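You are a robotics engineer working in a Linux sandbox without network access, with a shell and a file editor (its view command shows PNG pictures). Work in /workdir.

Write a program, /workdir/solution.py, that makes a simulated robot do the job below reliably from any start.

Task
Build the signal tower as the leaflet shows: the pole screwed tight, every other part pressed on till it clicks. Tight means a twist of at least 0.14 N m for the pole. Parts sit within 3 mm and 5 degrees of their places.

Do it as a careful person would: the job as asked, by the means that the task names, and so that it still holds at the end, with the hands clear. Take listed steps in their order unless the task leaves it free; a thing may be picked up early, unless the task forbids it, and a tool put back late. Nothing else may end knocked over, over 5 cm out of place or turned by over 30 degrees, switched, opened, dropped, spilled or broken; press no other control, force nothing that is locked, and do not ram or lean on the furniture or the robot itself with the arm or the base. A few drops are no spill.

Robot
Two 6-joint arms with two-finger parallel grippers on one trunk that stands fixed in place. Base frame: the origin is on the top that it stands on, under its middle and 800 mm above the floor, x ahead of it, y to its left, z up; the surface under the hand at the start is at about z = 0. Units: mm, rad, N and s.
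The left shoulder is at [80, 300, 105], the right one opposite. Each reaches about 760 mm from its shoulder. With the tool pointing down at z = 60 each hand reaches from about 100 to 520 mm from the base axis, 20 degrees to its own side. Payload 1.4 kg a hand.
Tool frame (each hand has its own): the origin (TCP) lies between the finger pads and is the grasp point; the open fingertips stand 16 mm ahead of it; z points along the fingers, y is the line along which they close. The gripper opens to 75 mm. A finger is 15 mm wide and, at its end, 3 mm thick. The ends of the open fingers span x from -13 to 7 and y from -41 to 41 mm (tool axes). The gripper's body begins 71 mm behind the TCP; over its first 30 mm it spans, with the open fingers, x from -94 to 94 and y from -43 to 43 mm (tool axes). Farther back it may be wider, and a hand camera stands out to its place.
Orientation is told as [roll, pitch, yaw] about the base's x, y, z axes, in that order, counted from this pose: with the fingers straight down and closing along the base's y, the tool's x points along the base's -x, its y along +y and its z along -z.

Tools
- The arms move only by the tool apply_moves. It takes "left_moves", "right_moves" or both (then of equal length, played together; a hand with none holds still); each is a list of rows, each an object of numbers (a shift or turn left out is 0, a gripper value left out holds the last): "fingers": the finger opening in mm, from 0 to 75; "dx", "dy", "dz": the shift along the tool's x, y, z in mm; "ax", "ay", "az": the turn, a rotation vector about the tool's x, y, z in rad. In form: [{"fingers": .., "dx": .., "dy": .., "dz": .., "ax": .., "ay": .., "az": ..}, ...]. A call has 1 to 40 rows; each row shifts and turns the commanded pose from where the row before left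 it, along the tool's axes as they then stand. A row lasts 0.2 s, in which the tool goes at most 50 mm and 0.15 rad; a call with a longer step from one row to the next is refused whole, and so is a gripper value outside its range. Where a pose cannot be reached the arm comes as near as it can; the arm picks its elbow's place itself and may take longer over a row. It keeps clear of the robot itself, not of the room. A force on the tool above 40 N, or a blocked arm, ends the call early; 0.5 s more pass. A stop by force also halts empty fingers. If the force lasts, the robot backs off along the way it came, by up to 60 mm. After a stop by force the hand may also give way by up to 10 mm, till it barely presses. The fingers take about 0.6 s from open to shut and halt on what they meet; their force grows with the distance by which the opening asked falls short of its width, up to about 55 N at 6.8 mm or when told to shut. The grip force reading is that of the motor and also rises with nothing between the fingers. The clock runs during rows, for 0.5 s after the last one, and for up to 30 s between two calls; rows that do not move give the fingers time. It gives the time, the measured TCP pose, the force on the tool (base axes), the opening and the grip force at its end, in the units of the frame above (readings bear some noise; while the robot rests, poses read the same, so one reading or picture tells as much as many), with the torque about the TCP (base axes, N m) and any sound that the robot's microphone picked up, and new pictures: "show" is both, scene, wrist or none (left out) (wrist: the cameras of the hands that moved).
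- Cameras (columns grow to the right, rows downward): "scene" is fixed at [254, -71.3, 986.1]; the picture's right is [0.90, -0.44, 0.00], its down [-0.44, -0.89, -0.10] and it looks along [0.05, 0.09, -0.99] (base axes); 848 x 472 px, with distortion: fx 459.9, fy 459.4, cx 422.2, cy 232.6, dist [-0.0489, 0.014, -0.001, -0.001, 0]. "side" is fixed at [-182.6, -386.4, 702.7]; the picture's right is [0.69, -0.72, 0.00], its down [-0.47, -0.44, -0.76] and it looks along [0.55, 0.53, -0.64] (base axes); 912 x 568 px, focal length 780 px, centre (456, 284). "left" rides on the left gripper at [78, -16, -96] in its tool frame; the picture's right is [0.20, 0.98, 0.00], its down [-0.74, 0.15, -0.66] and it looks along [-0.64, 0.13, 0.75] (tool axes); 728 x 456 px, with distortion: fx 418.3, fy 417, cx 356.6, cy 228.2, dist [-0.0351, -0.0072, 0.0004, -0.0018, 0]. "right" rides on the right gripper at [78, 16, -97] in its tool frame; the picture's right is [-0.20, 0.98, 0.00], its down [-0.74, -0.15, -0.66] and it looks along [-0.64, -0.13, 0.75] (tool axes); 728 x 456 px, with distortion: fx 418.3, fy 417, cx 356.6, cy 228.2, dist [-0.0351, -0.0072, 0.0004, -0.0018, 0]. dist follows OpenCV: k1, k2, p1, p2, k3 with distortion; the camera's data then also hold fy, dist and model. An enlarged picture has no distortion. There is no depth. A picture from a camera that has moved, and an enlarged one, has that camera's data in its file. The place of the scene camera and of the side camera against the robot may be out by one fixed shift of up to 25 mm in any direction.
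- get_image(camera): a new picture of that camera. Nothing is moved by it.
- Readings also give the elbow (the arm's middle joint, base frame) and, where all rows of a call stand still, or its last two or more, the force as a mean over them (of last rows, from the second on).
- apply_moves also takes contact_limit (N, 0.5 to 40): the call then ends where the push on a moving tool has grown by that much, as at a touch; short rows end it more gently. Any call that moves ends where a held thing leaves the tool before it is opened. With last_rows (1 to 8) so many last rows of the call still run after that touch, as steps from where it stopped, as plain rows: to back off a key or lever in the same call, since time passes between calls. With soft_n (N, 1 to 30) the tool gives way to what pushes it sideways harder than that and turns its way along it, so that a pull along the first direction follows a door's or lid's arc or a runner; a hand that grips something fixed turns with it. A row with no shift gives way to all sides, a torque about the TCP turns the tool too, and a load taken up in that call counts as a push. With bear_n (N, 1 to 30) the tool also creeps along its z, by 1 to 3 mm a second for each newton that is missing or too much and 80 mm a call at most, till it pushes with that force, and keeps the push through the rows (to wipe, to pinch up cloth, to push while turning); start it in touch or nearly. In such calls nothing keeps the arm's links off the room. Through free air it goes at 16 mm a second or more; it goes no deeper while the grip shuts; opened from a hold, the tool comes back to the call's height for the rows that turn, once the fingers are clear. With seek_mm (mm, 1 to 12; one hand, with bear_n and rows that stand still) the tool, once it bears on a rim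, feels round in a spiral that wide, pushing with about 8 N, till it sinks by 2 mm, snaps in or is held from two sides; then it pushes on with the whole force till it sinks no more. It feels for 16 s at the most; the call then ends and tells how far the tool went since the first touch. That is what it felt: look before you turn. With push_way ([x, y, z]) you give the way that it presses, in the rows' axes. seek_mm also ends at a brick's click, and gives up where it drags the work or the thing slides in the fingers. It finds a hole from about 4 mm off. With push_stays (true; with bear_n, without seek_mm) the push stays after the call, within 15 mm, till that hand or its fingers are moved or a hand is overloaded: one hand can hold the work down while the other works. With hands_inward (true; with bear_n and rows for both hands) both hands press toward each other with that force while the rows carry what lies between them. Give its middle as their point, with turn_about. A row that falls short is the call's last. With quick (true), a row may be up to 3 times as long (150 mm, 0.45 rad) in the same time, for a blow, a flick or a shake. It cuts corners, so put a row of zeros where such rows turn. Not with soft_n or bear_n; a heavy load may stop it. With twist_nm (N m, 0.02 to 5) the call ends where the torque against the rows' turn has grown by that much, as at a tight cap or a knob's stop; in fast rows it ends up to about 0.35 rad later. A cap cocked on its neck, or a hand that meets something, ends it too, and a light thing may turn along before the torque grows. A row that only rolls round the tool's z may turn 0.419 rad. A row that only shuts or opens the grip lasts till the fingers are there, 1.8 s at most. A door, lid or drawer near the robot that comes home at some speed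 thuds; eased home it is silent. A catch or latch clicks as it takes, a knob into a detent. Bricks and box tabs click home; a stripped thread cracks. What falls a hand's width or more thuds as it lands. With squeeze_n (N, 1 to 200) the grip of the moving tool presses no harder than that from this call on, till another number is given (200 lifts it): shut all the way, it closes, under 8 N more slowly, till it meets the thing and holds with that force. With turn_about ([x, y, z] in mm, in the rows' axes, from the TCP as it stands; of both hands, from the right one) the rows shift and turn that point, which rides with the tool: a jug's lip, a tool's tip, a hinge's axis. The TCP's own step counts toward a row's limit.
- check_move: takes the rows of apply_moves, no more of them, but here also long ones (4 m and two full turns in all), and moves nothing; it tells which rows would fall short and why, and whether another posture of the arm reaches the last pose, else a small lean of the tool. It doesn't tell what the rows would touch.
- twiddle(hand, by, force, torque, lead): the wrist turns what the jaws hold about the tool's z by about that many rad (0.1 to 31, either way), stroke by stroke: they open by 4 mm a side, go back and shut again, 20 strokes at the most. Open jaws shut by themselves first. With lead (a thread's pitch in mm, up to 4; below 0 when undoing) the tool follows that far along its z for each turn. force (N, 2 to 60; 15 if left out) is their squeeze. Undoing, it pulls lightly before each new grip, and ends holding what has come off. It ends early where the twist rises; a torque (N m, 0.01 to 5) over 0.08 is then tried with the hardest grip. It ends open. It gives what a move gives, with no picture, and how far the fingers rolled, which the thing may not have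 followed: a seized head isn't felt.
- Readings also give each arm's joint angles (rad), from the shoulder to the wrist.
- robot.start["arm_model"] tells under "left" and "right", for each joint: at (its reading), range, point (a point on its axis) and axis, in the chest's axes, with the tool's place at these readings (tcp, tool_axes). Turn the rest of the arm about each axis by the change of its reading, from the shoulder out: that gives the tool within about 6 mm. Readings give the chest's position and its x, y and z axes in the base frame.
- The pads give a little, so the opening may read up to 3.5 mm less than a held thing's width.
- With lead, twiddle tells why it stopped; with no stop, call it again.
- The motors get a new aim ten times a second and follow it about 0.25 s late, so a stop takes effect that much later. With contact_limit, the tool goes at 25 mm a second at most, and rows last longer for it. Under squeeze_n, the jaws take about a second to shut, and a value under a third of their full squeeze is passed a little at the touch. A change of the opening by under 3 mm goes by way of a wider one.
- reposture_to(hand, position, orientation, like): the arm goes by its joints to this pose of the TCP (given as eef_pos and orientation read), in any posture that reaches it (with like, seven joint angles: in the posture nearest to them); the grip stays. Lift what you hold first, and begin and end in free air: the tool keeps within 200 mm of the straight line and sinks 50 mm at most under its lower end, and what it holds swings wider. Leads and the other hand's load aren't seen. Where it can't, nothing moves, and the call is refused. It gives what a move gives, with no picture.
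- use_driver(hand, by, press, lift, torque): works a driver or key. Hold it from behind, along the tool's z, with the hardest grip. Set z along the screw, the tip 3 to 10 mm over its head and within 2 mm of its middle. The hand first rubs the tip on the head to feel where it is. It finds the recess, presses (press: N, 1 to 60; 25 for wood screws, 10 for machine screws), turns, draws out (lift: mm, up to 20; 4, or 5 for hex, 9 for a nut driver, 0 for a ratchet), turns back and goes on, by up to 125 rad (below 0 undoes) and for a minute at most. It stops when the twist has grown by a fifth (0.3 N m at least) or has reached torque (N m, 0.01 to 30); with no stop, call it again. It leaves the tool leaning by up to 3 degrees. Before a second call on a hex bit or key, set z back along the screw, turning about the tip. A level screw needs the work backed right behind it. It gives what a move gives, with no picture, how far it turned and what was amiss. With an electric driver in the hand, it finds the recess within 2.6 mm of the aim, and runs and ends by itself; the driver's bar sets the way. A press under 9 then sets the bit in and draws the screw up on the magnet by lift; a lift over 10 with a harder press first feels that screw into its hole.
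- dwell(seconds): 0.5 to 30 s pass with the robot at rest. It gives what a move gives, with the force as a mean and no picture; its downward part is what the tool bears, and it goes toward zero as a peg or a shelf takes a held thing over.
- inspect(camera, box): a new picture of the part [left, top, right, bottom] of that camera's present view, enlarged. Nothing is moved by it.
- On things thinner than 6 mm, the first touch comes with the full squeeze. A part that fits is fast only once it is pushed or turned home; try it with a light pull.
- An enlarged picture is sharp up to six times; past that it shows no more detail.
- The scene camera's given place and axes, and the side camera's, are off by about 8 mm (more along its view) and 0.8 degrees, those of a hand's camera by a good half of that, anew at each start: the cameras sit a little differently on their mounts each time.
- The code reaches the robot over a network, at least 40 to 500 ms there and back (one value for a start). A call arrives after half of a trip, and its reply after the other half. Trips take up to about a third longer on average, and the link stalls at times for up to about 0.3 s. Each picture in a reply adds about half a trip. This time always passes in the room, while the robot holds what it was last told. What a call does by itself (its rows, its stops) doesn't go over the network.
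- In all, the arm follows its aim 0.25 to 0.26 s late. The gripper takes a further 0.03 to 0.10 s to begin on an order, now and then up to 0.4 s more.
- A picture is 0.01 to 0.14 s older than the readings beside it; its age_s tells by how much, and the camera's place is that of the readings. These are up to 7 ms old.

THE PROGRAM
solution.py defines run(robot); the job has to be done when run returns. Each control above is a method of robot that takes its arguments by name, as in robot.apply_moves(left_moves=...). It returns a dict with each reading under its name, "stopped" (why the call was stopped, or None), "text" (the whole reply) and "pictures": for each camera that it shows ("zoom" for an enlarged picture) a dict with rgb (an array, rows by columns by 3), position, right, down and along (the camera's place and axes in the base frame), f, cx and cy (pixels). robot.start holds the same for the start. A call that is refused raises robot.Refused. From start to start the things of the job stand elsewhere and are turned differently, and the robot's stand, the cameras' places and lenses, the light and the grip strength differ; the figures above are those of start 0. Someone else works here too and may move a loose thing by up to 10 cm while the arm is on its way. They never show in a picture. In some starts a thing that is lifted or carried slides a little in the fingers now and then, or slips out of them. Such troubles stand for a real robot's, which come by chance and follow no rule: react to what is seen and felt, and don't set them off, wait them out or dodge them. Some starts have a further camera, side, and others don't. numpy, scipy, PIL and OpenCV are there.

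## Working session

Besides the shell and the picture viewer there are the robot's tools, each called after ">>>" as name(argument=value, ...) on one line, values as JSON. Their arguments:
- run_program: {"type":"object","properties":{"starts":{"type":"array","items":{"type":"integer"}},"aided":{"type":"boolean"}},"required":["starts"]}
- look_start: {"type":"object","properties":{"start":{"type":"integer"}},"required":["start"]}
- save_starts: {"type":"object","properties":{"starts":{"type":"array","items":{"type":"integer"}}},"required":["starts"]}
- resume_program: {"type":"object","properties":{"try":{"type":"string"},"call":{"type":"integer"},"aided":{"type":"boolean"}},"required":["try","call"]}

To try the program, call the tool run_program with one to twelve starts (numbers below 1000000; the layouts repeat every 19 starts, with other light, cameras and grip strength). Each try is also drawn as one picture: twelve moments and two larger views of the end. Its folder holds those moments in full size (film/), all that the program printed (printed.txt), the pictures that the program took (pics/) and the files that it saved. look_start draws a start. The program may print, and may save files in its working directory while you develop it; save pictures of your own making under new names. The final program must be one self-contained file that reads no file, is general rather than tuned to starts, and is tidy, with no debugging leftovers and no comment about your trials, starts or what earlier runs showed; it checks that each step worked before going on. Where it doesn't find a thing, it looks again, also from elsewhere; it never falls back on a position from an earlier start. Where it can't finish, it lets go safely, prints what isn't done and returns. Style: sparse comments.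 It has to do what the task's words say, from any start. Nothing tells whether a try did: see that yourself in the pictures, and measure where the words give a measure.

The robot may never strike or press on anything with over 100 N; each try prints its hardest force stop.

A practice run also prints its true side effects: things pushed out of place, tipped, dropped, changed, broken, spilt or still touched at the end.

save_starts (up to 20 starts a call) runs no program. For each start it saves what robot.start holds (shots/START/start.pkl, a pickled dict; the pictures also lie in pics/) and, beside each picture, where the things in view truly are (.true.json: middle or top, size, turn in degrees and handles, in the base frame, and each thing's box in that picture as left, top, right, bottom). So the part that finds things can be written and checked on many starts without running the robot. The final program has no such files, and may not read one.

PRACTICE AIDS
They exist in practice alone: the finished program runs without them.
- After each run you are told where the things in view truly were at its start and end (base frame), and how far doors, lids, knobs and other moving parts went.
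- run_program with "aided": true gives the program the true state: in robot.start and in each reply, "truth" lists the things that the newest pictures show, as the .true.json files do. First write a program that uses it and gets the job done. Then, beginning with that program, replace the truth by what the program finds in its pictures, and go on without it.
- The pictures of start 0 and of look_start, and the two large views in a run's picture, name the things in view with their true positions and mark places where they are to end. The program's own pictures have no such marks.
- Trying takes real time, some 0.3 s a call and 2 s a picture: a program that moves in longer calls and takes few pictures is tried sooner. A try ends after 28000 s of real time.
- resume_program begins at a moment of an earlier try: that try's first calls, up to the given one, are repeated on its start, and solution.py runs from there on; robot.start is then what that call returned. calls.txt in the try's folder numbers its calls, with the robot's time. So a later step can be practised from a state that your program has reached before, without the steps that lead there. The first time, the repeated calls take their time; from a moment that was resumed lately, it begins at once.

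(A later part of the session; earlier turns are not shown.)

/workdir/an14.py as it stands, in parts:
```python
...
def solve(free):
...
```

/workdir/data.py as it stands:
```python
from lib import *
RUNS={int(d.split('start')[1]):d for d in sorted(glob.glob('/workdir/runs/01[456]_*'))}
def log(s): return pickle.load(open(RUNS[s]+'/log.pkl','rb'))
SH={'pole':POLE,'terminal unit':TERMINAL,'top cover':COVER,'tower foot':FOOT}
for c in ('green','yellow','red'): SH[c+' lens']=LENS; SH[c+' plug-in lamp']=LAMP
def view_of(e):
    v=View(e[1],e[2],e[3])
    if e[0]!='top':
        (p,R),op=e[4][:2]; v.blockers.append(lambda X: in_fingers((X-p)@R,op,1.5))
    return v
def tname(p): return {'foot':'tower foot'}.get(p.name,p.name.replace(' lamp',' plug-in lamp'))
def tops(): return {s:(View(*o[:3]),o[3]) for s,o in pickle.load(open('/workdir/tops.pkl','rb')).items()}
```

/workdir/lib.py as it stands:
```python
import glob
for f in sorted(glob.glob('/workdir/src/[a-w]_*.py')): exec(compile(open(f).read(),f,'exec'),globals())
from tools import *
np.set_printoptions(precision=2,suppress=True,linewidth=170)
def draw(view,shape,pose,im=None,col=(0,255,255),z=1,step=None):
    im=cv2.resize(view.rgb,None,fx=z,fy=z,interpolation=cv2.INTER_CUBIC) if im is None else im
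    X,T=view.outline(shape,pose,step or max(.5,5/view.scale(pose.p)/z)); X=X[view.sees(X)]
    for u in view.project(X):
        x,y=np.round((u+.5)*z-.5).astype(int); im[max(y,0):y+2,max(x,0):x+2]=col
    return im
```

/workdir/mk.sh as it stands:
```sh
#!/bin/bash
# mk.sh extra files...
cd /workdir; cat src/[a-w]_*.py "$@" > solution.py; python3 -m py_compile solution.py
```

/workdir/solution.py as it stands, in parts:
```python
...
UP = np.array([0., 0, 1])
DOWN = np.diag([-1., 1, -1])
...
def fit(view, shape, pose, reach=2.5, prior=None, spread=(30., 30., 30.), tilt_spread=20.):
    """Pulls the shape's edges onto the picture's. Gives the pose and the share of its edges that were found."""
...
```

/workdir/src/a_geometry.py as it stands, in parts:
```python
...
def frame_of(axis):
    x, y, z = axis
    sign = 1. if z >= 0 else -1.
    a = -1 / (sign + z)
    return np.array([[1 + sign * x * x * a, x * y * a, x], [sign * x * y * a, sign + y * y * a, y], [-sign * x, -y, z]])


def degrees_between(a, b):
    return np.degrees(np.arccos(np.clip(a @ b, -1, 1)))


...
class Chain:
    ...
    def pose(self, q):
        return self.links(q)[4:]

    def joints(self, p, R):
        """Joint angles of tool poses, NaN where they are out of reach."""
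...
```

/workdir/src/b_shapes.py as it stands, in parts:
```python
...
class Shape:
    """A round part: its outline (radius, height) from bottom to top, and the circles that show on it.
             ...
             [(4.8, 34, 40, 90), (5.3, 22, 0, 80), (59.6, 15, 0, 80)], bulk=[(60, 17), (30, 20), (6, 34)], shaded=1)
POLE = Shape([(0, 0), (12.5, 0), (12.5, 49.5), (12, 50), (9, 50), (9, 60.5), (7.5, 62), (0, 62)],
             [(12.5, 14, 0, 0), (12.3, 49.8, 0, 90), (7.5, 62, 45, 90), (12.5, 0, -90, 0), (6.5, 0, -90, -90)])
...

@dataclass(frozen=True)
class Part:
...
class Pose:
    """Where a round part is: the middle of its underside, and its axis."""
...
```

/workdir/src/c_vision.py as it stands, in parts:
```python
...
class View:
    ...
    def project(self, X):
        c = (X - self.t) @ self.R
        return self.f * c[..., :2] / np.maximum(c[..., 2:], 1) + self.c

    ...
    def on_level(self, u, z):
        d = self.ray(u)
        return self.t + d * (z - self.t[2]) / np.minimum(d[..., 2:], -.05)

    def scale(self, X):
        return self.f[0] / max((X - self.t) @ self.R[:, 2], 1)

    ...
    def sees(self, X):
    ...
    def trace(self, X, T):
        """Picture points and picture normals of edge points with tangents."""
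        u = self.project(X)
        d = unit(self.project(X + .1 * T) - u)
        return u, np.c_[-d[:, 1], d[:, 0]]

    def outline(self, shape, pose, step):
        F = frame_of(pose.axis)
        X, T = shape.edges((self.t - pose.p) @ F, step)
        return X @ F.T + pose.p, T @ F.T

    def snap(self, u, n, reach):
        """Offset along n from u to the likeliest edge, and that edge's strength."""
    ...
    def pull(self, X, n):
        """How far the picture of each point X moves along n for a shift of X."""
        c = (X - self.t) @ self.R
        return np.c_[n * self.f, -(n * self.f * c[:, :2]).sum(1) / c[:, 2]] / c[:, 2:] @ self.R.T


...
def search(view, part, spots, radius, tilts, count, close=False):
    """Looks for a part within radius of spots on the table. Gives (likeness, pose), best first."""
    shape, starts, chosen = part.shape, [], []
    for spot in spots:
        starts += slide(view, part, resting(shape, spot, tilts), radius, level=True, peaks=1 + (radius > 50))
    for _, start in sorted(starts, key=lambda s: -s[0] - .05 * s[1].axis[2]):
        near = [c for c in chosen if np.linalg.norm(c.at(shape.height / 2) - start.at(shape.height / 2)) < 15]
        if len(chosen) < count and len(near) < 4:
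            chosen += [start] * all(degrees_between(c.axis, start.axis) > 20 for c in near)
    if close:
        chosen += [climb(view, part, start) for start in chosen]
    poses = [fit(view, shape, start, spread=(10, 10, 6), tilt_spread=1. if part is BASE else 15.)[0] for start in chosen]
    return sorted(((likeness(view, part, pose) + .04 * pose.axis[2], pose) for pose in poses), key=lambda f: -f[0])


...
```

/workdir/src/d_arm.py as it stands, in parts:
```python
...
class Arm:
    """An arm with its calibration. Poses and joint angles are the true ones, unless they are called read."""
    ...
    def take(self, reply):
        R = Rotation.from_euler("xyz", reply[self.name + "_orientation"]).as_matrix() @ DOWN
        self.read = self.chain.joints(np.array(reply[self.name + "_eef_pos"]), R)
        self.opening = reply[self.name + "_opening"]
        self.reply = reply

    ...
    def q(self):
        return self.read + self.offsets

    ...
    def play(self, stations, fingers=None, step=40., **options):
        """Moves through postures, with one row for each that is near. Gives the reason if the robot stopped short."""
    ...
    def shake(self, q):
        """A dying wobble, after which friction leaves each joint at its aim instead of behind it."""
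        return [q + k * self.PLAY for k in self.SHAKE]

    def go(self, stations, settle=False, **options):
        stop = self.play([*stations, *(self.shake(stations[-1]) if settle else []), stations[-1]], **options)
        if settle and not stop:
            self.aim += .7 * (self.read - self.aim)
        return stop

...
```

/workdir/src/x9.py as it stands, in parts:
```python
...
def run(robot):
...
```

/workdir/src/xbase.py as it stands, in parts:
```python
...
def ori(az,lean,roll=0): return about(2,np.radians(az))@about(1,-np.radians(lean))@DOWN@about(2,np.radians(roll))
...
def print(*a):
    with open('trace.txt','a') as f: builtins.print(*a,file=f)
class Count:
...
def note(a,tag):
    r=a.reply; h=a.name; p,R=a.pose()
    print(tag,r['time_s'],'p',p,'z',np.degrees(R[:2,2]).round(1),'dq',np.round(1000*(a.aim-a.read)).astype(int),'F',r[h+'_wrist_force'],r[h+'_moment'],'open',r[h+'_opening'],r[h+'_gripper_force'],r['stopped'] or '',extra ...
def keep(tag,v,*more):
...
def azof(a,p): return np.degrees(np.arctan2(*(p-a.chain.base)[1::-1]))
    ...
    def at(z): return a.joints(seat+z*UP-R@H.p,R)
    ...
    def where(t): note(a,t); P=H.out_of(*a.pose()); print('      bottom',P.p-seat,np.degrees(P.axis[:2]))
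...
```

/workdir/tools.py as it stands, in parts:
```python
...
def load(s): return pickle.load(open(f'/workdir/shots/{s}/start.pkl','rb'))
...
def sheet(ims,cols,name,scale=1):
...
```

```bash
cd /workdir && export OMP_NUM_THREADS=1 OPENBLAS_NUM_THREADS=1 && tail -5 /tmp/bash_jobs.1000/5a5346f40938/stdout; python3 - <<'EOF'
from data import *
R=pickle.load(open('hand.pkl','rb'))
for s in sorted(R):
    for p,(n,c,tilt,row) in zip(STACK,R[s]):
        if tilt>1 and len(row)==2: print(s,n,tilt,c,[ (Pose(r[2],r[3]).at(p.shape.height/2)-c).round(1) for r in row],[round(degrees_between(r[3],UP),1) for r in row],round(degrees_between(row[0][3],row[1][3]),1),round(row[0][4],1))
import cProfile,pstats
L=log(2); e=[e for e in L if e[0]=='green lens'][0]; v=view_of(e); c=np.array(L[0][4][0]['green lens']['centre'])
cProfile.run("search(v,STACK[3],[c*[1,1,0]+6*UP],35,(0,20,45,70,90,180),5,True)",'/tmp/p')
pstats.Stats('/tmp/p').sort_stats('tottime').print_stats(10)
EOF
```

```text
14 |  0 61/45  44/37! |  0 79/49  32/26! |  0 -8/ 0!  5/ 0! |  0 86/35  31/23! |  0 94/76  92/68  |  0 91/74  88/66  |  0 87/36  13/ 8! |  0 66/38! -12/ 0! |  0 97/83  96/84 
15 | 89 71/52  72/57  |  0 83/56  48/35! |  0 82/57  79/50  |  0 84/69  80/58  |  0 88/71  70/46  |  0 95/81  83/60  |  0 89/63  89/65  |  0 90/73  90/67  |  0 95/85  94/71 
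16 | 90 |  0 74/57  85/47  |  0 86/75  70/55  |  0 78/58  70/47  |  0 94/83  80/64  | 90 72/55  73/54  |  0 93/77  76/52  | 90 68/47  44/42  |  0 96/62  89/66 
17 |  0 78/54  81/48  | 27 77/58  79/54  |  0 87/86! 82/53  |  0 72/56  69/46  |  0 95/74  87/67  |  0 95/78  93/70  | 90 77/56  76/70  |  0 88/73  62/33  |  0 96/96  92/73 
18 |  0 83/57  66/43  |  0 80/57  85/47  | 90 | 17 84/64  72/22  |  0 96/81  79/63  |  0 86/72  72/50  |  0 92/69  76/59  |  0 87/73  81/59  |  3 99/85  96/63 
1 terminal unit 19 [314. 136.  26.] [array([ 0.1, -0.7, -2.9]), array([ 2.9, -1.2, -3.2])] [np.float64(18.4), np.float64(19.2)] 0.9 5.7
1 yellow lamp 90 [413. 277.  20.] [array([-1. ,  2.1, -0.8]), array([-0.6,  2.3, -1.5])] [np.float64(89.0), np.float64(88.9)] 0.1 2.6
1 red lamp 90 [403. 226.  20.] [array([ 0.5, -0.3, -2.2]), array([ 5. , -1.2, -0.1])] [np.float64(88.2), np.float64(89.4)] 177.5 2.8
1 red lens 16 [329. -94.  30.] [array([ 1.5, -2. , -3.3]), array([ 1.5, -1.1, -0.9])] [np.float64(15.7), np.float64(15.6)] 0.3 5.1
1 top cover 20 [233. 150.  17.] [array([ 1.8, -2. , -6.7]), array([ 2.3, -2.2, -6. ])] [np.float64(19.2), np.float64(19.6)] 0.8 4.2
2 green lens 18 [438. -58.  31.] [array([-1.1, -2.4, -4.8]), array([-0.2,  0.1, -1.6])] [np.float64(17.2), np.float64(18.3)] 1.2 5.1
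3 red lamp 90 [281. 306.   8.] [array([-0.6, -1.8, -1.5]), array([ 1.6, -2.6, -2.1])] [np.float64(89.3), np.float64(89.1)] 0.2 2.7
4 pole 90 [471. 196.  13.] [array([-2.6,  5.3, -0.1]), array([-4.1,  3.6,  0.3])] [np.float64(89.7), np.float64(88.9)] 2.5 4.4
4 red lens 15 [436.   0.  30.] [array([ 7.2,  2.9, -5.2]), array([ 7.3,  2.4, -2.8])] [np.float64(15.4), np.float64(15.3)] 0.5 3.1
5 green lens 90 [ 173. -129.   25.] [array([ 0.2,  0.1, -5.2]), array([ 2.5,  3.5, -3.7])] [np.float64(88.8), np.float64(89.4)] 1.1 4.8
5 top cover 24 [208. 284.  18.] [array([  5.6,   8.4, -10.6]), array([  5.7,   8.5, -10.7])] [np.float64(30.8), np.float64(32.5)] 1.8 2.4
6 green lamp 77 [257. 317.  10.] [array([11.7, -3.3, -2.4]), array([12.5, -3.3, -3.7])] [np.float64(77.0), np.float64(77.3)] 0.4 2.5
7 terminal unit 19 [484. 178.  26.] [array([ 1.6, -0.2, -0.5]), array([ 2.4, -0.1, -1.1])] [np.float64(19.5), np.float64(19.7)] 0.2 3.8
7 yellow lens 15 [214. -52.  30.] [array([-2. ,  1.7, -5.5]), array([-1.1,  1.6, -2. ])] [np.float64(14.6), np.float64(14.7)] 0.7 5.1
7 top cover 21 [213. 214.  17.] [array([  6.7,   2.2, -10.9]), array([ 11. ,   1. , -14.6])] [np.float64(32.2), np.float64(29.4)] 6.9 3.9
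8 terminal unit 27 [233. 328.  28.] [array([-14.2,  10.7,  -2. ]), array([-16.4,   9.3,  -2.1])] [np.float64(26.6), np.float64(26.6)] 0.4 5.7
9 pole 90 [171. 171.  13.] [array([15.1, -3.5, -0.4]), array([15.1, -3.5, -0.5])] [np.float64(89.1), np.float64(89.1)] 0.0 4.5
9 green lamp 90 [545. 256.   8.] [array([ 18.6, -17.6,   3.9]), array([ 18.7, -21.1,   1.8])] [np.float64(89.0), np.float64(89.6)] 1.1 2.7
9 yellow lamp 90 [453. 318.   9.] [array([ 20.7, -14.3,   2.2]), array([ 20.5, -16.1,   1.3])] [np.float64(89.4), np.float64(88.2)] 1.6 2.7
9 yellow lens 90 [ 186. -122.   25.] [array([ 4.8,  3.4, -1.8]), array([ 4.2,  4.2, -1.2])] [np.float64(90.0), np.float64(89.0)] 1.0 4.8
9 red lens 15 [456. -89.  30.] [array([ 5.2, -1.2, -7.5]), array([ 5.7,  2.1, -4. ])] [np.float64(14.0), np.float64(15.5)] 1.5 5.2
9 top cover 3 [267. 253.  22.] [array([20.5, -8.4, -4.6]), array([23.3, -7.7, -4.9])] [np.float64(2.7), np.float64(0.8)] 2.3 4.0
10 pole 90 [176. 204.  12.] [array([ -5. , -28.7, -10.3]), array([ -4.2, -28.7, -10.2])] [np.float64(55.4), np.float64(56.4)] 1.1 4.6
10 green lamp 90 [470. 362.   8.] [array([-7.3,  8.2,  1.7]), array([-6.9,  6.3,  1.7])] [np.float64(88.5), np.float64(89.2)] 0.8 2.7
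10 yellow lens 18 [222. -60.  30.] [array([ 1.4,  2.7, -3.7]), array([ 1.6,  3. , -0.9])] [np.float64(16.9), np.float64(17.1)] 0.2 4.6
11 yellow lamp 90 [478. 237.  20.] [array([-1.1,  2.9,  0.2]), array([3.7, 3.3, 1. ])] [np.float64(89.1), np.float64(88.0)] 177.1 1.8
12 green lamp 48 [347. 398.  13.] [array([-6.1,  1.5,  1.3]), array([-6.2, -1.4,  2. ])] [np.float64(46.7), np.float64(47.7)] 1.2 1.7
12 top cover 21 [231. 384.  17.] [array([-2.5,  0.6, -5.7]), array([-1.3, -0.6, -5.3])] [np.float64(20.6), np.float64(19.7)] 1.1 2.3
13 yellow lens 21 [ 203. -135.   31.] [array([11.2,  7. , -3.7]), array([12. ,  6. , -2.5])] [np.float64(23.0), np.float64(20.4)] 4.2 3.0
13 top cover 20 [233. 193.  17.] [array([-39.4,  39.3,  20.1]), array([-41.2,  31.6,  15. ])] [np.float64(67.9), np.float64(57.1)] 10.9 3.5
15 pole 89 [303. 303.  13.] [array([17.8, -6.4, -3.3]), array([16.8, -5. , -2.7])] [np.float64(89.5), np.float64(89.8)] 0.4 4.3
16 yellow lens 90 [ 146. -220.   25.] [array([-13. ,   1.5,   0.7]), array([-12.9,   1.5,   0.7])] [np.float64(89.5), np.float64(89.6)] 0.0 4.7
16 red lens 90 [451. -24.  25.] [array([-2.3, -7.5, -2.6]), array([  1.2, -10.3,  -6. ])] [np.float64(90.5), np.float64(93.5)] 5.1 5.0
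17 terminal unit 27 [238. 286.  28.] [array([-5.7,  0.5, -4.3]), array([-8.6,  0.6, -3.3])] [np.float64(27.2), np.float64(27.4)] 0.5 5.8
17 red lamp 90 [468. 170.   8.] [array([-2.7,  6.8, -1.4]), array([-3.1,  5.4, -1.4])] [np.float64(89.5), np.float64(89.6)] 0.2 2.4
18 green lens 17 [212. -16.  30.] [array([ 2.7,  4.1, -3.3]), array([ 6.3,  3.3, -1. ])] [np.float64(16.2), np.float64(16.7)] 0.6 5.5
18 top cover 3 [275. 335.  22.] [array([-9.2,  8.4, -7. ]), array([-9. ,  8.7, -6. ])] [np.float64(3.9), np.float64(4.0)] 0.8 3.7
Mon Dec 21 19:47:39 2026    /tmp/p

         192293 function calls (192260 primitive calls) in 4.902 seconds

   Ordered by: internal time
   List reduced from 191 to 10 due to restriction <10>

   ncalls  tottime  percall  cumtime  percall filename:lineno(function)
      394    1.601    0.004    1.601    0.004 {matchTemplate}
     5330    0.458    0.000    0.458    0.000 {method 'reduce' of 'numpy.ufunc' objects}
      494    0.346    0.001    0.792    0.002 /workdir/src/b_shapes.py:41(edges)
       72    0.215    0.003    0.215    0.003 {warpAffine}
      100    0.191    0.002    0.400    0.004 /workdir/src/c_vision.py:78(sees)
       36    0.173    0.005    3.938    0.109 /workdir/src/c_vision.py:177(slide)
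      494    0.105    0.000    0.146    0.000 /workdir/src/b_shapes.py:21(inside)
       36    0.104    0.003    0.104    0.003 {resize}
      694    0.100    0.000    0.100    0.000 {built-in method numpy._core._multiarray_umath.interp}
```

```bash
cd /workdir && export OMP_NUM_THREADS=1 OPENBLAS_NUM_THREADS=1 && python3 - <<'EOF'
from data import *
R=pickle.load(open('hand.pkl','rb'))
for i,p in enumerate(STACK):
    z=np.array([[Pose(r[2],r[3]).at(p.shape.height/2)[2]-R[s][i][1][2] for r in R[s][i][3]] for s in R if s!=14 and R[s][i][2]<1 and len(R[s][i][3])==2])
    print(p.name,np.median(z,0),z.std(0), log(0)[0][4][0][tname(p)]['size'])
ims=[]
for s,i in ((10,0),(5,8),(7,8),(9,1)):
    p=STACK[i]; L=log(s)
    for e,r in zip([e for e in L if e[0]==tname(p)],R[s][i][3]):
        ims.append(draw(view_of(e),p.shape,Pose(r[2],r[3]),step=2))
sheet(ims,4,'v/a.png',.68)
EOF
```

```text
pole [-3.   -2.68] [1.65 1.59] [25.0, 25.0, 62.0]
terminal unit [-2.16 -2.59] [0.81 2.16] [50.0, 50.0, 38.0]
green lamp [-1.88 -1.77] [6.31 1.5 ] [17.0, 17.0, 31.0]
green lens [-4.49 -2.06] [1.45 1.34] [50.0, 49.0, 48.0]
yellow lamp [-0.93 -0.98] [1.53 1.45] [17.0, 17.0, 31.0]
yellow lens [-4.57 -1.64] [1.82 1.37] [50.0, 49.0, 48.0]
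red lamp [-0.58 -0.66] [1.62 1.62] [17.0, 17.0, 31.0]
red lens [-5.33 -2.97] [1.51 1.23] [50.0, 49.0, 48.0]
top cover [-7.05 -6.32] [0.55 0.65] [50.0, 50.0, 17.0]
```

View /workdir/v/a.png

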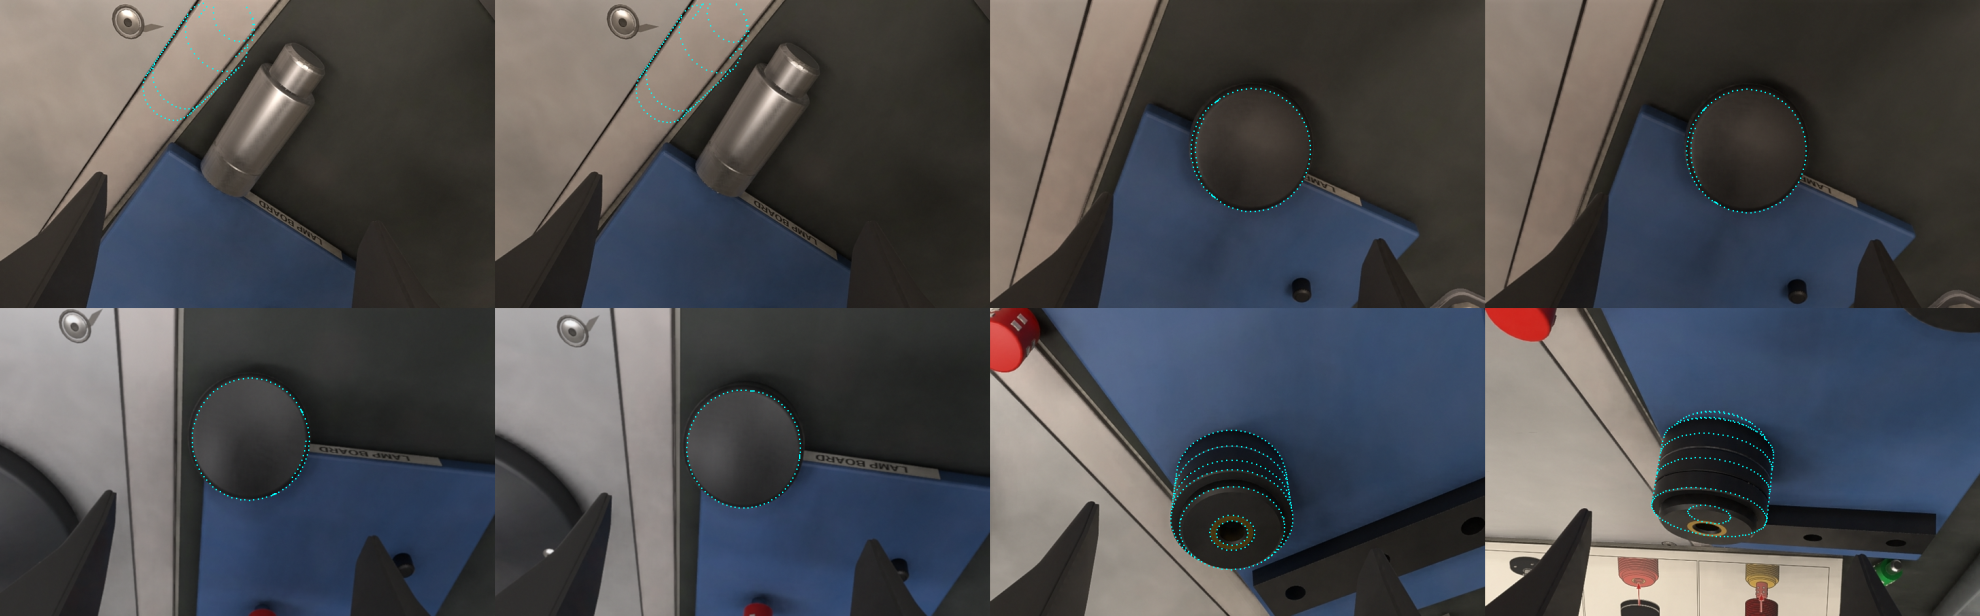

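```bash
cd /workdir && export OMP_NUM_THREADS=1 OPENBLAS_NUM_THREADS=1 && cat > an28.py <<'EOF'
from data import *
R=pickle.load(open('hand.pkl','rb'))
obs={}
for s in sorted(R):
    if s==14: continue
    L=log(s)
    for p,(n,c,tilt,row) in zip(STACK,R[s]):
        if tilt>1: continue
        for e,r in zip([e for e in L if e[0]==tname(p)],row):
            if r[0]<.65 or r[3][2]<.995: continue
            v=view_of(e); z=12. if c[2]-p.shape.height/2>6 else 0.
            m=Pose(r[2],r[3]).at(p.shape.height/2); m=v.on_level(v.project(m),z+p.shape.height/2)
            obs.setdefault(id(p.shape),(p,[]))[1].append((v,Pose(m*[1,1,0]+z*UP,r[3] if 0 else UP)))
for p,V in obs.values():
    sh=p.shape; rows=[]; keys={}
    for i,(v,P) in enumerate(V):
        Q,_=fit(v,sh,P,spread=(3,3,30),tilt_spread=1.)   # free fit only to find the edges
        X,T=v.outline(sh,Q,.8); ok=v.sees(X); X,T=X[ok],T[ok]; u,n=v.trace(X,T); off,st=v.snap(u,n,.6*v.scale(P.p)); ue=u+off[:,None]*n
        loc=(X-Q.p)@frame_of(Q.axis); tl=T@frame_of(Q.axis); rr=np.hypot(loc[:,0],loc[:,1])
        X0=loc+P.p; r0=((ue-v.project(X0))*n).sum(1); a=v.pull(X0,n); k=v.scale(P.p)
        for j in np.where(st>.12)[0]:
            wall=abs(tl[j,2])>.3; key=('wall',round(rr[j]*2)/2) if wall else ('ring',round(rr[j],1),round(loc[j,2],1))
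            rows.append((i,keys.setdefault(key,len(keys)),a[j,0]/k,a[j,1]/k,a[j,:2]@loc[j,:2]/rr[j]/k,a[j,2]/k,r0[j]/k))
    A=np.array(rows); N=len(V); K=len(keys); M=np.zeros((len(A),3*N+2*K)); ii=np.arange(len(A)); vi,ki=A[:,0].astype(int),A[:,1].astype(int)
    M[ii,3*vi]=A[:,2]; M[ii,3*vi+1]=A[:,3]; M[ii,3*vi+2]=A[:,5]; M[ii,3*N+2*ki]=A[:,4]; M[ii,3*N+2*ki+1]=A[:,5]
    pr=np.r_[np.tile([1e-3,1e-3,1/1.**2],N),np.full(2*K,1/2.**2)]; w=np.ones(len(A))
    for key,k in keys.items():
        if key[0]=='ring' and key[2]==sh.height or key[0]=='wall': pr[3*N+2*k+1]=1e4
    for _ in range(8):
        x=np.linalg.solve((M.T*w)@M/(.3**2*10)+np.diag(pr),M.T@(w*A[:,6])/(.3**2*10)); res=A[:,6]-M@x; w=1/(1+(res/.2)**2)
    print(p.name,N,'mean dz',x[2:3*N:3].mean().round(2),'sd',x[2:3*N:3].std().round(2))
    for key,k in sorted(keys.items()):
        if (ki==k).sum()>60: print('   ',tuple(map(lambda t:t if isinstance(t,str) else float(t),key)),(ki==k).sum(),'dr dz',x[3*N+2*k:3*N+2*k+2],'mad',np.median(abs(res[ki==k])).round(2))
EOF
python3 an28.py
```

```text
pole 21 mean dz -0.01 sd 0.97
    ('ring', 7.5, 62.0) 1185 dr dz [-0.14 -0.  ] mad 0.18
    ('ring', 9.0, 60.5) 557 dr dz [-0.09 -0.14] mad 0.13
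    ('ring', 12.3, 49.8) 875 dr dz [-0.17  0.13] mad 0.16
    ('ring', 12.5, -0.0) 874 dr dz [-0.15  1.07] mad 0.15
    ('ring', 12.5, 14.0) 869 dr dz [-0.34  0.41] mad 0.1
    ('ring', 12.5, 49.5) 509 dr dz [-0.29  0.33] mad 0.14
    ('wall', 9.0) 524 dr dz [-0.12 -0.  ] mad 0.19
    ('wall', 12.5) 2472 dr dz [-0.18  0.  ] mad 0.14
terminal unit 26 mean dz -0.07 sd 0.98
    ('ring', 6.3, 38.0) 1273 dr dz [-0.13  0.  ] mad 0.08
    ('ring', 9.0, 38.0) 1820 dr dz [-0.59 -0.  ] mad 0.05
    ('ring', 19.7, 38.0) 580 dr dz [-0.61  0.  ] mad 0.08
    ('ring', 21.2, 36.5) 3443 dr dz [-0.37 -0.07] mad 0.1
    ('ring', 25.0, -0.0) 2208 dr dz [-0.17  0.96] mad 0.07
    ('ring', 25.0, 13.0) 1993 dr dz [-0.19  0.58] mad 0.07
    ('ring', 25.0, 24.0) 2038 dr dz [-0.43  0.32] mad 0.08
    ('ring', 25.0, 31.0) 3895 dr dz [-0.33  0.25] mad 0.08
    ('wall', 21.0) 275 dr dz [-0.32 -0.  ] mad 0.11
    ('wall', 25.0) 1987 dr dz [-0.35  0.  ] mad 0.21
green lamp 85 mean dz -0.02 sd 0.44
    ('ring', 3.2, 0.0) 117 dr dz [-0.32 -0.21] mad 0.19
    ('ring', 4.5, 1.3) 667 dr dz [0.25 0.36] mad 0.25
    ('ring', 7.5, 31.0) 677 dr dz [-0.13 -0.  ] mad 0.08
    ('ring', 8.2, 30.7) 2383 dr dz [ 0.13 -0.24] mad 0.15
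    ('ring', 8.5, 9.0) 2663 dr dz [-0.05 -0.09] mad 0.07
    ('ring', 8.5, 30.0) 2159 dr dz [-0.16  0.1 ] mad 0.08
    ('wall', 4.5) 200 dr dz [0.09 0.  ] mad 0.15
    ('wall', 8.0) 77 dr dz [0.06 0.  ] mad 0.08
    ('wall', 8.5) 4450 dr dz [-0.03  0.  ] mad 0.16
green lens 82 mean dz -0.03 sd 1.14
    ('ring', 6.3, 48.0) 3963 dr dz [ 0.01 -0.  ] mad 0.09
    ('ring', 9.0, 48.0) 5164 dr dz [-0.67  0.  ] mad 0.07
    ('ring', 19.7, 48.0) 2223 dr dz [-0.5 -0. ] mad 0.09
    ('ring', 21.2, 42.0) 5688 dr dz [-0.34  0.01] mad 0.08
    ('ring', 21.2, 46.5) 10696 dr dz [-0.45 -0.1 ] mad 0.13
    ('ring', 25.0, -0.0) 6896 dr dz [-0.56  0.94] mad 0.11
    ('ring', 25.0, 42.0) 12867 dr dz [-0.8  -0.07] mad 0.11
    ('wall', 20.0) 79 dr dz [-0.53 -0.  ] mad 0.08
    ('wall', 21.0) 893 dr dz [-0.35 -0.  ] mad 0.13
    ('wall', 25.0) 8175 dr dz [-0.39  0.  ] mad 0.23
top cover 22 mean dz 0.01 sd 0.44
    ('ring', 24.4, 16.4) 3205 dr dz [-1.09  0.12] mad 0.11
    ('ring', 25.0, -0.0) 1567 dr dz [-0.9   1.41] mad 0.21
    ('ring', 25.0, 15.0) 812 dr dz [-0.8  -0.24] mad 0.06
    ('wall', 25.0) 876 dr dz [-0.85 -0.  ] mad 0.14
```

```bash
cd /workdir && python3 - <<'EOF'
s=open('src/b_shapes.py').read()
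a=s.index('POLE = Shape'); b=s.index('@dataclass(frozen')
s=s[:a]+'''POLE = Shape([(0, 0), (11.6, 0), (12.35, .9), (12.35, 49.7), (11.9, 50), (8.9, 50), (8.9, 60.4), (7.4, 62), (0, 62)],
             [(12.3, 14.3, 0, 0), (12.15, 49.9, 0, 90), (7.4, 62, 45, 90), (12, .4, -90, 0), (6.5, 0, -90, -90)])
SOCKET = [(8.4, 0, 90, 90), (6.25, 0, 90, 90), (20.8, -1.6, 0, 45)]
RECESS = [(24.1, .5, -90, 0), (21.3, 0, -90, -90)]
TERMINAL = Shape([(0, 0), (23.9, 0), (24.75, .9), (24.7, 31.2), (23.9, 32), (20.85, 32), (20.85, 36.4), (19.2, 38), (0, 38)],
                 [*np.add(SOCKET, [0, 38, 0, 0]), (24.7, 31.2, 0, 45), (24.75, 13.5, 0, 0), (24.7, 24.3, 0, 0), RECESS[0],
                  (9.3, 0, -90, -90)])
LENS = Shape([(0, 0), (23.7, 0), (24.5, .9), (24.5, 41.6), (24.1, 42), (20.8, 42), (20.8, 46.4), (19.2, 48), (0, 48)],
             [*np.add(SOCKET, [0, 48, 0, 0]), (24.25, 41.9, 0, 90), (20.85, 42, 0, 90), *RECESS])
LAMP = Shape([(0, 0), (3.2, 0), (4.6, 1.5), (4.6, 9), (8.45, 9), (8.45, 30), (7.4, 31), (0, 31)],
             [(8.25, 30.5, 0, 90), (8.45, 9, -90, 0)], bare=8.9)
COVER = Shape([(0, 0), (23.2, 0), (24.15, 1.3), (24.2, 14.8), (23.4, 16.4), (22, 17), (0, 17)], [(23.35, 16.5, 0, 90), *RECESS])


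'''+s[b:]
open('src/b_shapes.py','w').write(s)
s=open('src/c_vision.py').read()
s=s.replace("peaks=1 + (radius > 50))","peaks=1 + (radius > 30))")
open('src/c_vision.py','w').write(s)
EOF
cat > src/x10.py <<'EOF'
def run(robot):
    arms=[Arm(robot,h) for h in ('left','right')]
    mr=lambda v:np.round(1000*v).astype(int)
    for a in arms:
        r=robot.start; print(a.name,r[a.name+'_eef_pos'],r[a.name+'_orientation'])
        for p,lean in (([330,200*a.side,150],25),([380,100*a.side,240],38)):
            p=np.array(p,float); R=ori(azof(a,p),lean); q=a.joints(p,R)
            def err(tag,q=q): print('  ',tag,'lag',mr(a.aim-a.read),'err',mr(q-a.q),a.pose(q)[0]-a.pose()[0],a.reply[a.name+'_wrist_force'],a.reply['time_s'])
            r=robot.reposture_to(hand=a.name,position=p.tolist(),orientation=Rotation.from_matrix(R@DOWN).as_euler('xyz').tolist()); a.take(r); a.aim=q.copy(); err('repost')
            d=.06*np.sign(Arm.PLAY)
            a.go([q+d,q]); err('from +'); l1=a.aim-a.read
            a.go([q-d,q]); err('from -'); l2=a.aim-a.read
            band=abs(l1-l2)/2; sag=(l1+l2)/2; print('   band',mr(band),'sag',mr(sag))
            a.play(a.shake(q+sag)+[q+sag]); err('shake')
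            q2=a.joints(p-30*UP,R); L=a.joints(p-np.linspace(5,30,6)[:,None]*UP,R)
            a.go(list(L+sag+band*np.tanh((L-a.q)/.002))); err('ff',q2)
            for k in range(2):
                e=q2-a.q; a.go([q2+sag+band*np.tanh(e/.002)]); err('steer',q2)
            q3=a.joints(p-30*UP+[1.5,1.5,0],R)
            for k in range(3):
                e=q3-a.q; a.go([q3+sag+band*np.tanh(e/.002)]); err('step',q3)
        a.go([np.array([a.side*.6,-.25,1.75,.9,0,0])])
EOF
./mk.sh src/xbase.py src/x10.py
```

```text
(no output)
```

>>> run_program(starts=[0,6,11])

```text
start 0: the program ran to its end; ended at 63 s after 42 calls; force stops 0; side effects: none; picture: runs/017_start0/film.png
truly, at the start (base frame, mm): tower foot middle [422.0, 96.0, 17.0], turned 156.0 degrees; pole middle [354.0, 350.0, 31.0], turned 30.0 degrees; terminal unit middle [384.0, 261.0, 31.0], turned 152.0 degrees; green plug-in lamp middle [511.0, 297.0, 16.0], turned -23.0 degrees; green lens middle [264.0, -108.0, 36.0], turned -26.0 degrees; yellow plug-in lamp middle [208.0, 257.0, 16.0], turned 136.0 degrees; yellow lens middle [288.0, -199.0, 36.0], turned 37.0 degrees; red plug-in lamp middle [300.0, 199.0, 28.0], turned -123.0 degrees; red lens middle [400.0, -50.0, 24.0], turned 45.0 degrees; top cover middle [252.0, 327.0, 21.0], turned -19.0 degrees; clear spacer middle [390.0, -295.0, 16.0], turned -90.0 degrees; clear spacer middle [390.0, -295.0, 9.0], turned -90.0 degrees; white diode module middle [390.0, -351.0, 25.0], turned -90.0 degrees; resistor module middle [363.0, -323.0, 10.0], turned 0.0 degrees; lamp board middle [360.0, 266.0, 12.0], turned -90.0 degrees; power lead middle [355.0, -250.0, 10.0]
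truly, at the end (base frame, mm): tower foot middle [422.0, 96.0, 17.0], turned 156.0 degrees; pole middle [354.0, 350.0, 31.0], turned 30.0 degrees; terminal unit middle [384.0, 261.0, 31.0], turned 152.0 degrees; green plug-in lamp middle [511.0, 297.0, 16.0], turned -23.0 degrees; green lens middle [264.0, -108.0, 36.0], turned -26.0 degrees; yellow plug-in lamp middle [208.0, 257.0, 16.0], turned 136.0 degrees; yellow lens middle [288.0, -199.0, 36.0], turned 37.0 degrees; red plug-in lamp middle [300.0, 199.0, 28.0], turned -123.0 degrees; red lens middle [400.0, -50.0, 24.0], turned 45.0 degrees; top cover middle [252.0, 327.0, 21.0], turned -19.0 degrees; fan middle [335.0, 506.0, 40.0], turned to -0.0 degrees (shut 0.0, open 360.0); fan motor module middle [335.0, 506.0, 19.0], turned -180.0 degrees; three-stud link middle [279.0, 506.0, 16.0], turned 0.0 degrees; three-stud link middle [363.0, 534.0, 16.0], turned -90.0 degrees; battery block middle [279.0, 464.0, 16.0], turned -90.0 degrees; three-stud link middle [307.0, 422.0, 16.0], turned -90.0 degrees
truly, parts that move: fan turns from 0 (shut) to 360 (open) degrees: -0 at the start, -0 to -0 on the way, -0 at the end

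start 6: the program ran to its end; ended at 75 s after 42 calls; force stops 0; side effects: none; picture: runs/017_start6/film.png
truly, at the start (base frame, mm): tower foot middle [236.0, -18.0, 17.0], turned -108.0 degrees; pole middle [403.0, 172.0, 43.0], turned 118.0 degrees; terminal unit middle [278.0, 161.0, 31.0], turned 77.0 degrees; green plug-in lamp middle [257.0, 317.0, 10.0], turned -179.0 degrees; green lens middle [425.0, -93.0, 24.0], turned -168.0 degrees; yellow plug-in lamp middle [286.0, 226.0, 28.0], turned -78.0 degrees; yellow lens middle [402.0, 49.0, 24.0], turned -148.0 degrees; red plug-in lamp middle [183.0, 146.0, 16.0], turned 107.0 degrees; red lens middle [297.0, -190.0, 36.0], turned -92.0 degrees; top cover middle [193.0, 195.0, 21.0], turned -90.0 degrees; two-stud link middle [415.0, -340.0, 8.0], turned -34.0 degrees; two-stud link middle [442.0, -321.0, 7.0], turned 10.0 degrees; clear spacer middle [340.0, -345.0, 16.0], turned -90.0 degrees; clear spacer middle [340.0, -345.0, 9.0], turned -90.0 degrees; power lead middle [305.0, -300.0, 10.0]; two-stud link middle [433.0, -385.0, 8.0], turned 178.0 degrees
truly, at the end (base frame, mm): tower foot middle [236.0, -18.0, 17.0], turned -108.0 degrees; pole middle [403.0, 172.0, 43.0], turned 118.0 degrees; terminal unit middle [278.0, 161.0, 31.0], turned 77.0 degrees; green plug-in lamp middle [257.0, 317.0, 10.0], turned -179.0 degrees; green lens middle [425.0, -93.0, 24.0], turned -168.0 degrees; yellow plug-in lamp middle [286.0, 226.0, 28.0], turned -78.0 degrees; yellow lens middle [402.0, 49.0, 24.0], turned -148.0 degrees; red plug-in lamp middle [183.0, 146.0, 16.0], turned 107.0 degrees; red lens middle [297.0, -190.0, 36.0], turned -92.0 degrees; top cover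 middle [193.0, 195.0, 21.0], turned -90.0 degrees; fan middle [285.0, 456.0, 40.0], turned to -0.0 degrees (shut 0.0, open 360.0); push button middle [313.0, -457.0, 18.0], slid to -0.0 (shut 0.0, open 2.0); two-stud link middle [340.0, -443.0, 16.0], turned -90.0 degrees; white diode module middle [340.0, -401.0, 25.0], turned -90.0 degrees; push button module middle [313.0, -457.0, 9.0], turned 180.0 degrees; clear spacer middle [340.0, -429.0, 9.0], turned -90.0 degrees
truly, parts that move: fan turns from 0 (shut) to 360 (open) degrees: -0 at the start, -0 to -0 on the way, -0 at the end; push button slides from 0 (shut) to 2 (open) mm: -0 at the start, -0 to -0 on the way, -0 at the end

start 11: the program ran to its end; ended at 64 s after 42 calls; force stops 0; side effects: none; picture: runs/017_start11/film.png
truly, at the start (base frame, mm): tower foot middle [319.0, 33.0, 17.0], turned 96.0 degrees; pole middle [222.0, 282.0, 43.0], turned -176.0 degrees; terminal unit middle [303.0, 292.0, 31.0], turned -167.0 degrees; green plug-in lamp middle [366.0, 302.0, 28.0], turned 1.0 degrees; green lens middle [410.0, -88.0, 36.0], turned -26.0 degrees; yellow plug-in lamp middle [478.0, 237.0, 20.0], turned 93.0 degrees; yellow lens middle [440.0, 79.0, 24.0], turned -80.0 degrees; red plug-in lamp middle [486.0, 204.0, 28.0], turned -133.0 degrees; red lens middle [244.0, -109.0, 36.0], turned -48.0 degrees; top cover middle [333.0, 182.0, 21.0], turned 172.0 degrees; clear spacer middle [390.0, -295.0, 16.0], turned -90.0 degrees; clear spacer middle [390.0, -295.0, 9.0], turned -90.0 degrees; white diode module middle [390.0, -351.0, 25.0], turned -90.0 degrees; resistor module middle [363.0, -323.0, 10.0], turned 0.0 degrees; power lead middle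 [355.0, -250.0, 10.0]; two-stud link middle [465.0, -290.0, 8.0], turned -34.0 degrees
truly, at the end (base frame, mm): tower foot middle [319.0, 33.0, 17.0], turned 96.0 degrees; pole middle [222.0, 282.0, 43.0], turned -176.0 degrees; terminal unit middle [303.0, 292.0, 31.0], turned -167.0 degrees; green plug-in lamp middle [366.0, 302.0, 28.0], turned 1.0 degrees; green lens middle [410.0, -88.0, 36.0], turned -26.0 degrees; yellow plug-in lamp middle [478.0, 237.0, 20.0], turned 93.0 degrees; yellow lens middle [440.0, 79.0, 24.0], turned -80.0 degrees; red plug-in lamp middle [486.0, 204.0, 28.0], turned -133.0 degrees; red lens middle [244.0, -109.0, 36.0], turned -48.0 degrees; top cover middle [333.0, 182.0, 21.0], turned 172.0 degrees; fan middle [335.0, 506.0, 40.0], turned to -0.0 degrees (shut 0.0, open 360.0); fan motor module middle [335.0, 506.0, 19.0], turned -180.0 degrees; three-stud link middle [279.0, 506.0, 16.0], turned 0.0 degrees; speed knob middle [251.0, 534.0, 25.0], turned to -0.0 degrees (shut 0.0, open 180.0); battery block middle [279.0, 464.0, 16.0], turned -90.0 degrees; three-stud link middle [363.0, 534.0, 16.0], turned -90.0 degrees
truly, parts that move: push button slides from 0 (shut) to 2 (open) mm: -0 at the start, -0 to -0 on the way, -0 at the end; fan turns from 0 (shut) to 360 (open) degrees: -0 at the start, -0 to -0 on the way, -0 at the end; speed knob turns from 0 (shut) to 180 (open) degrees: -0 at the start, -0 to -0 on the way, -0 at the end
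```

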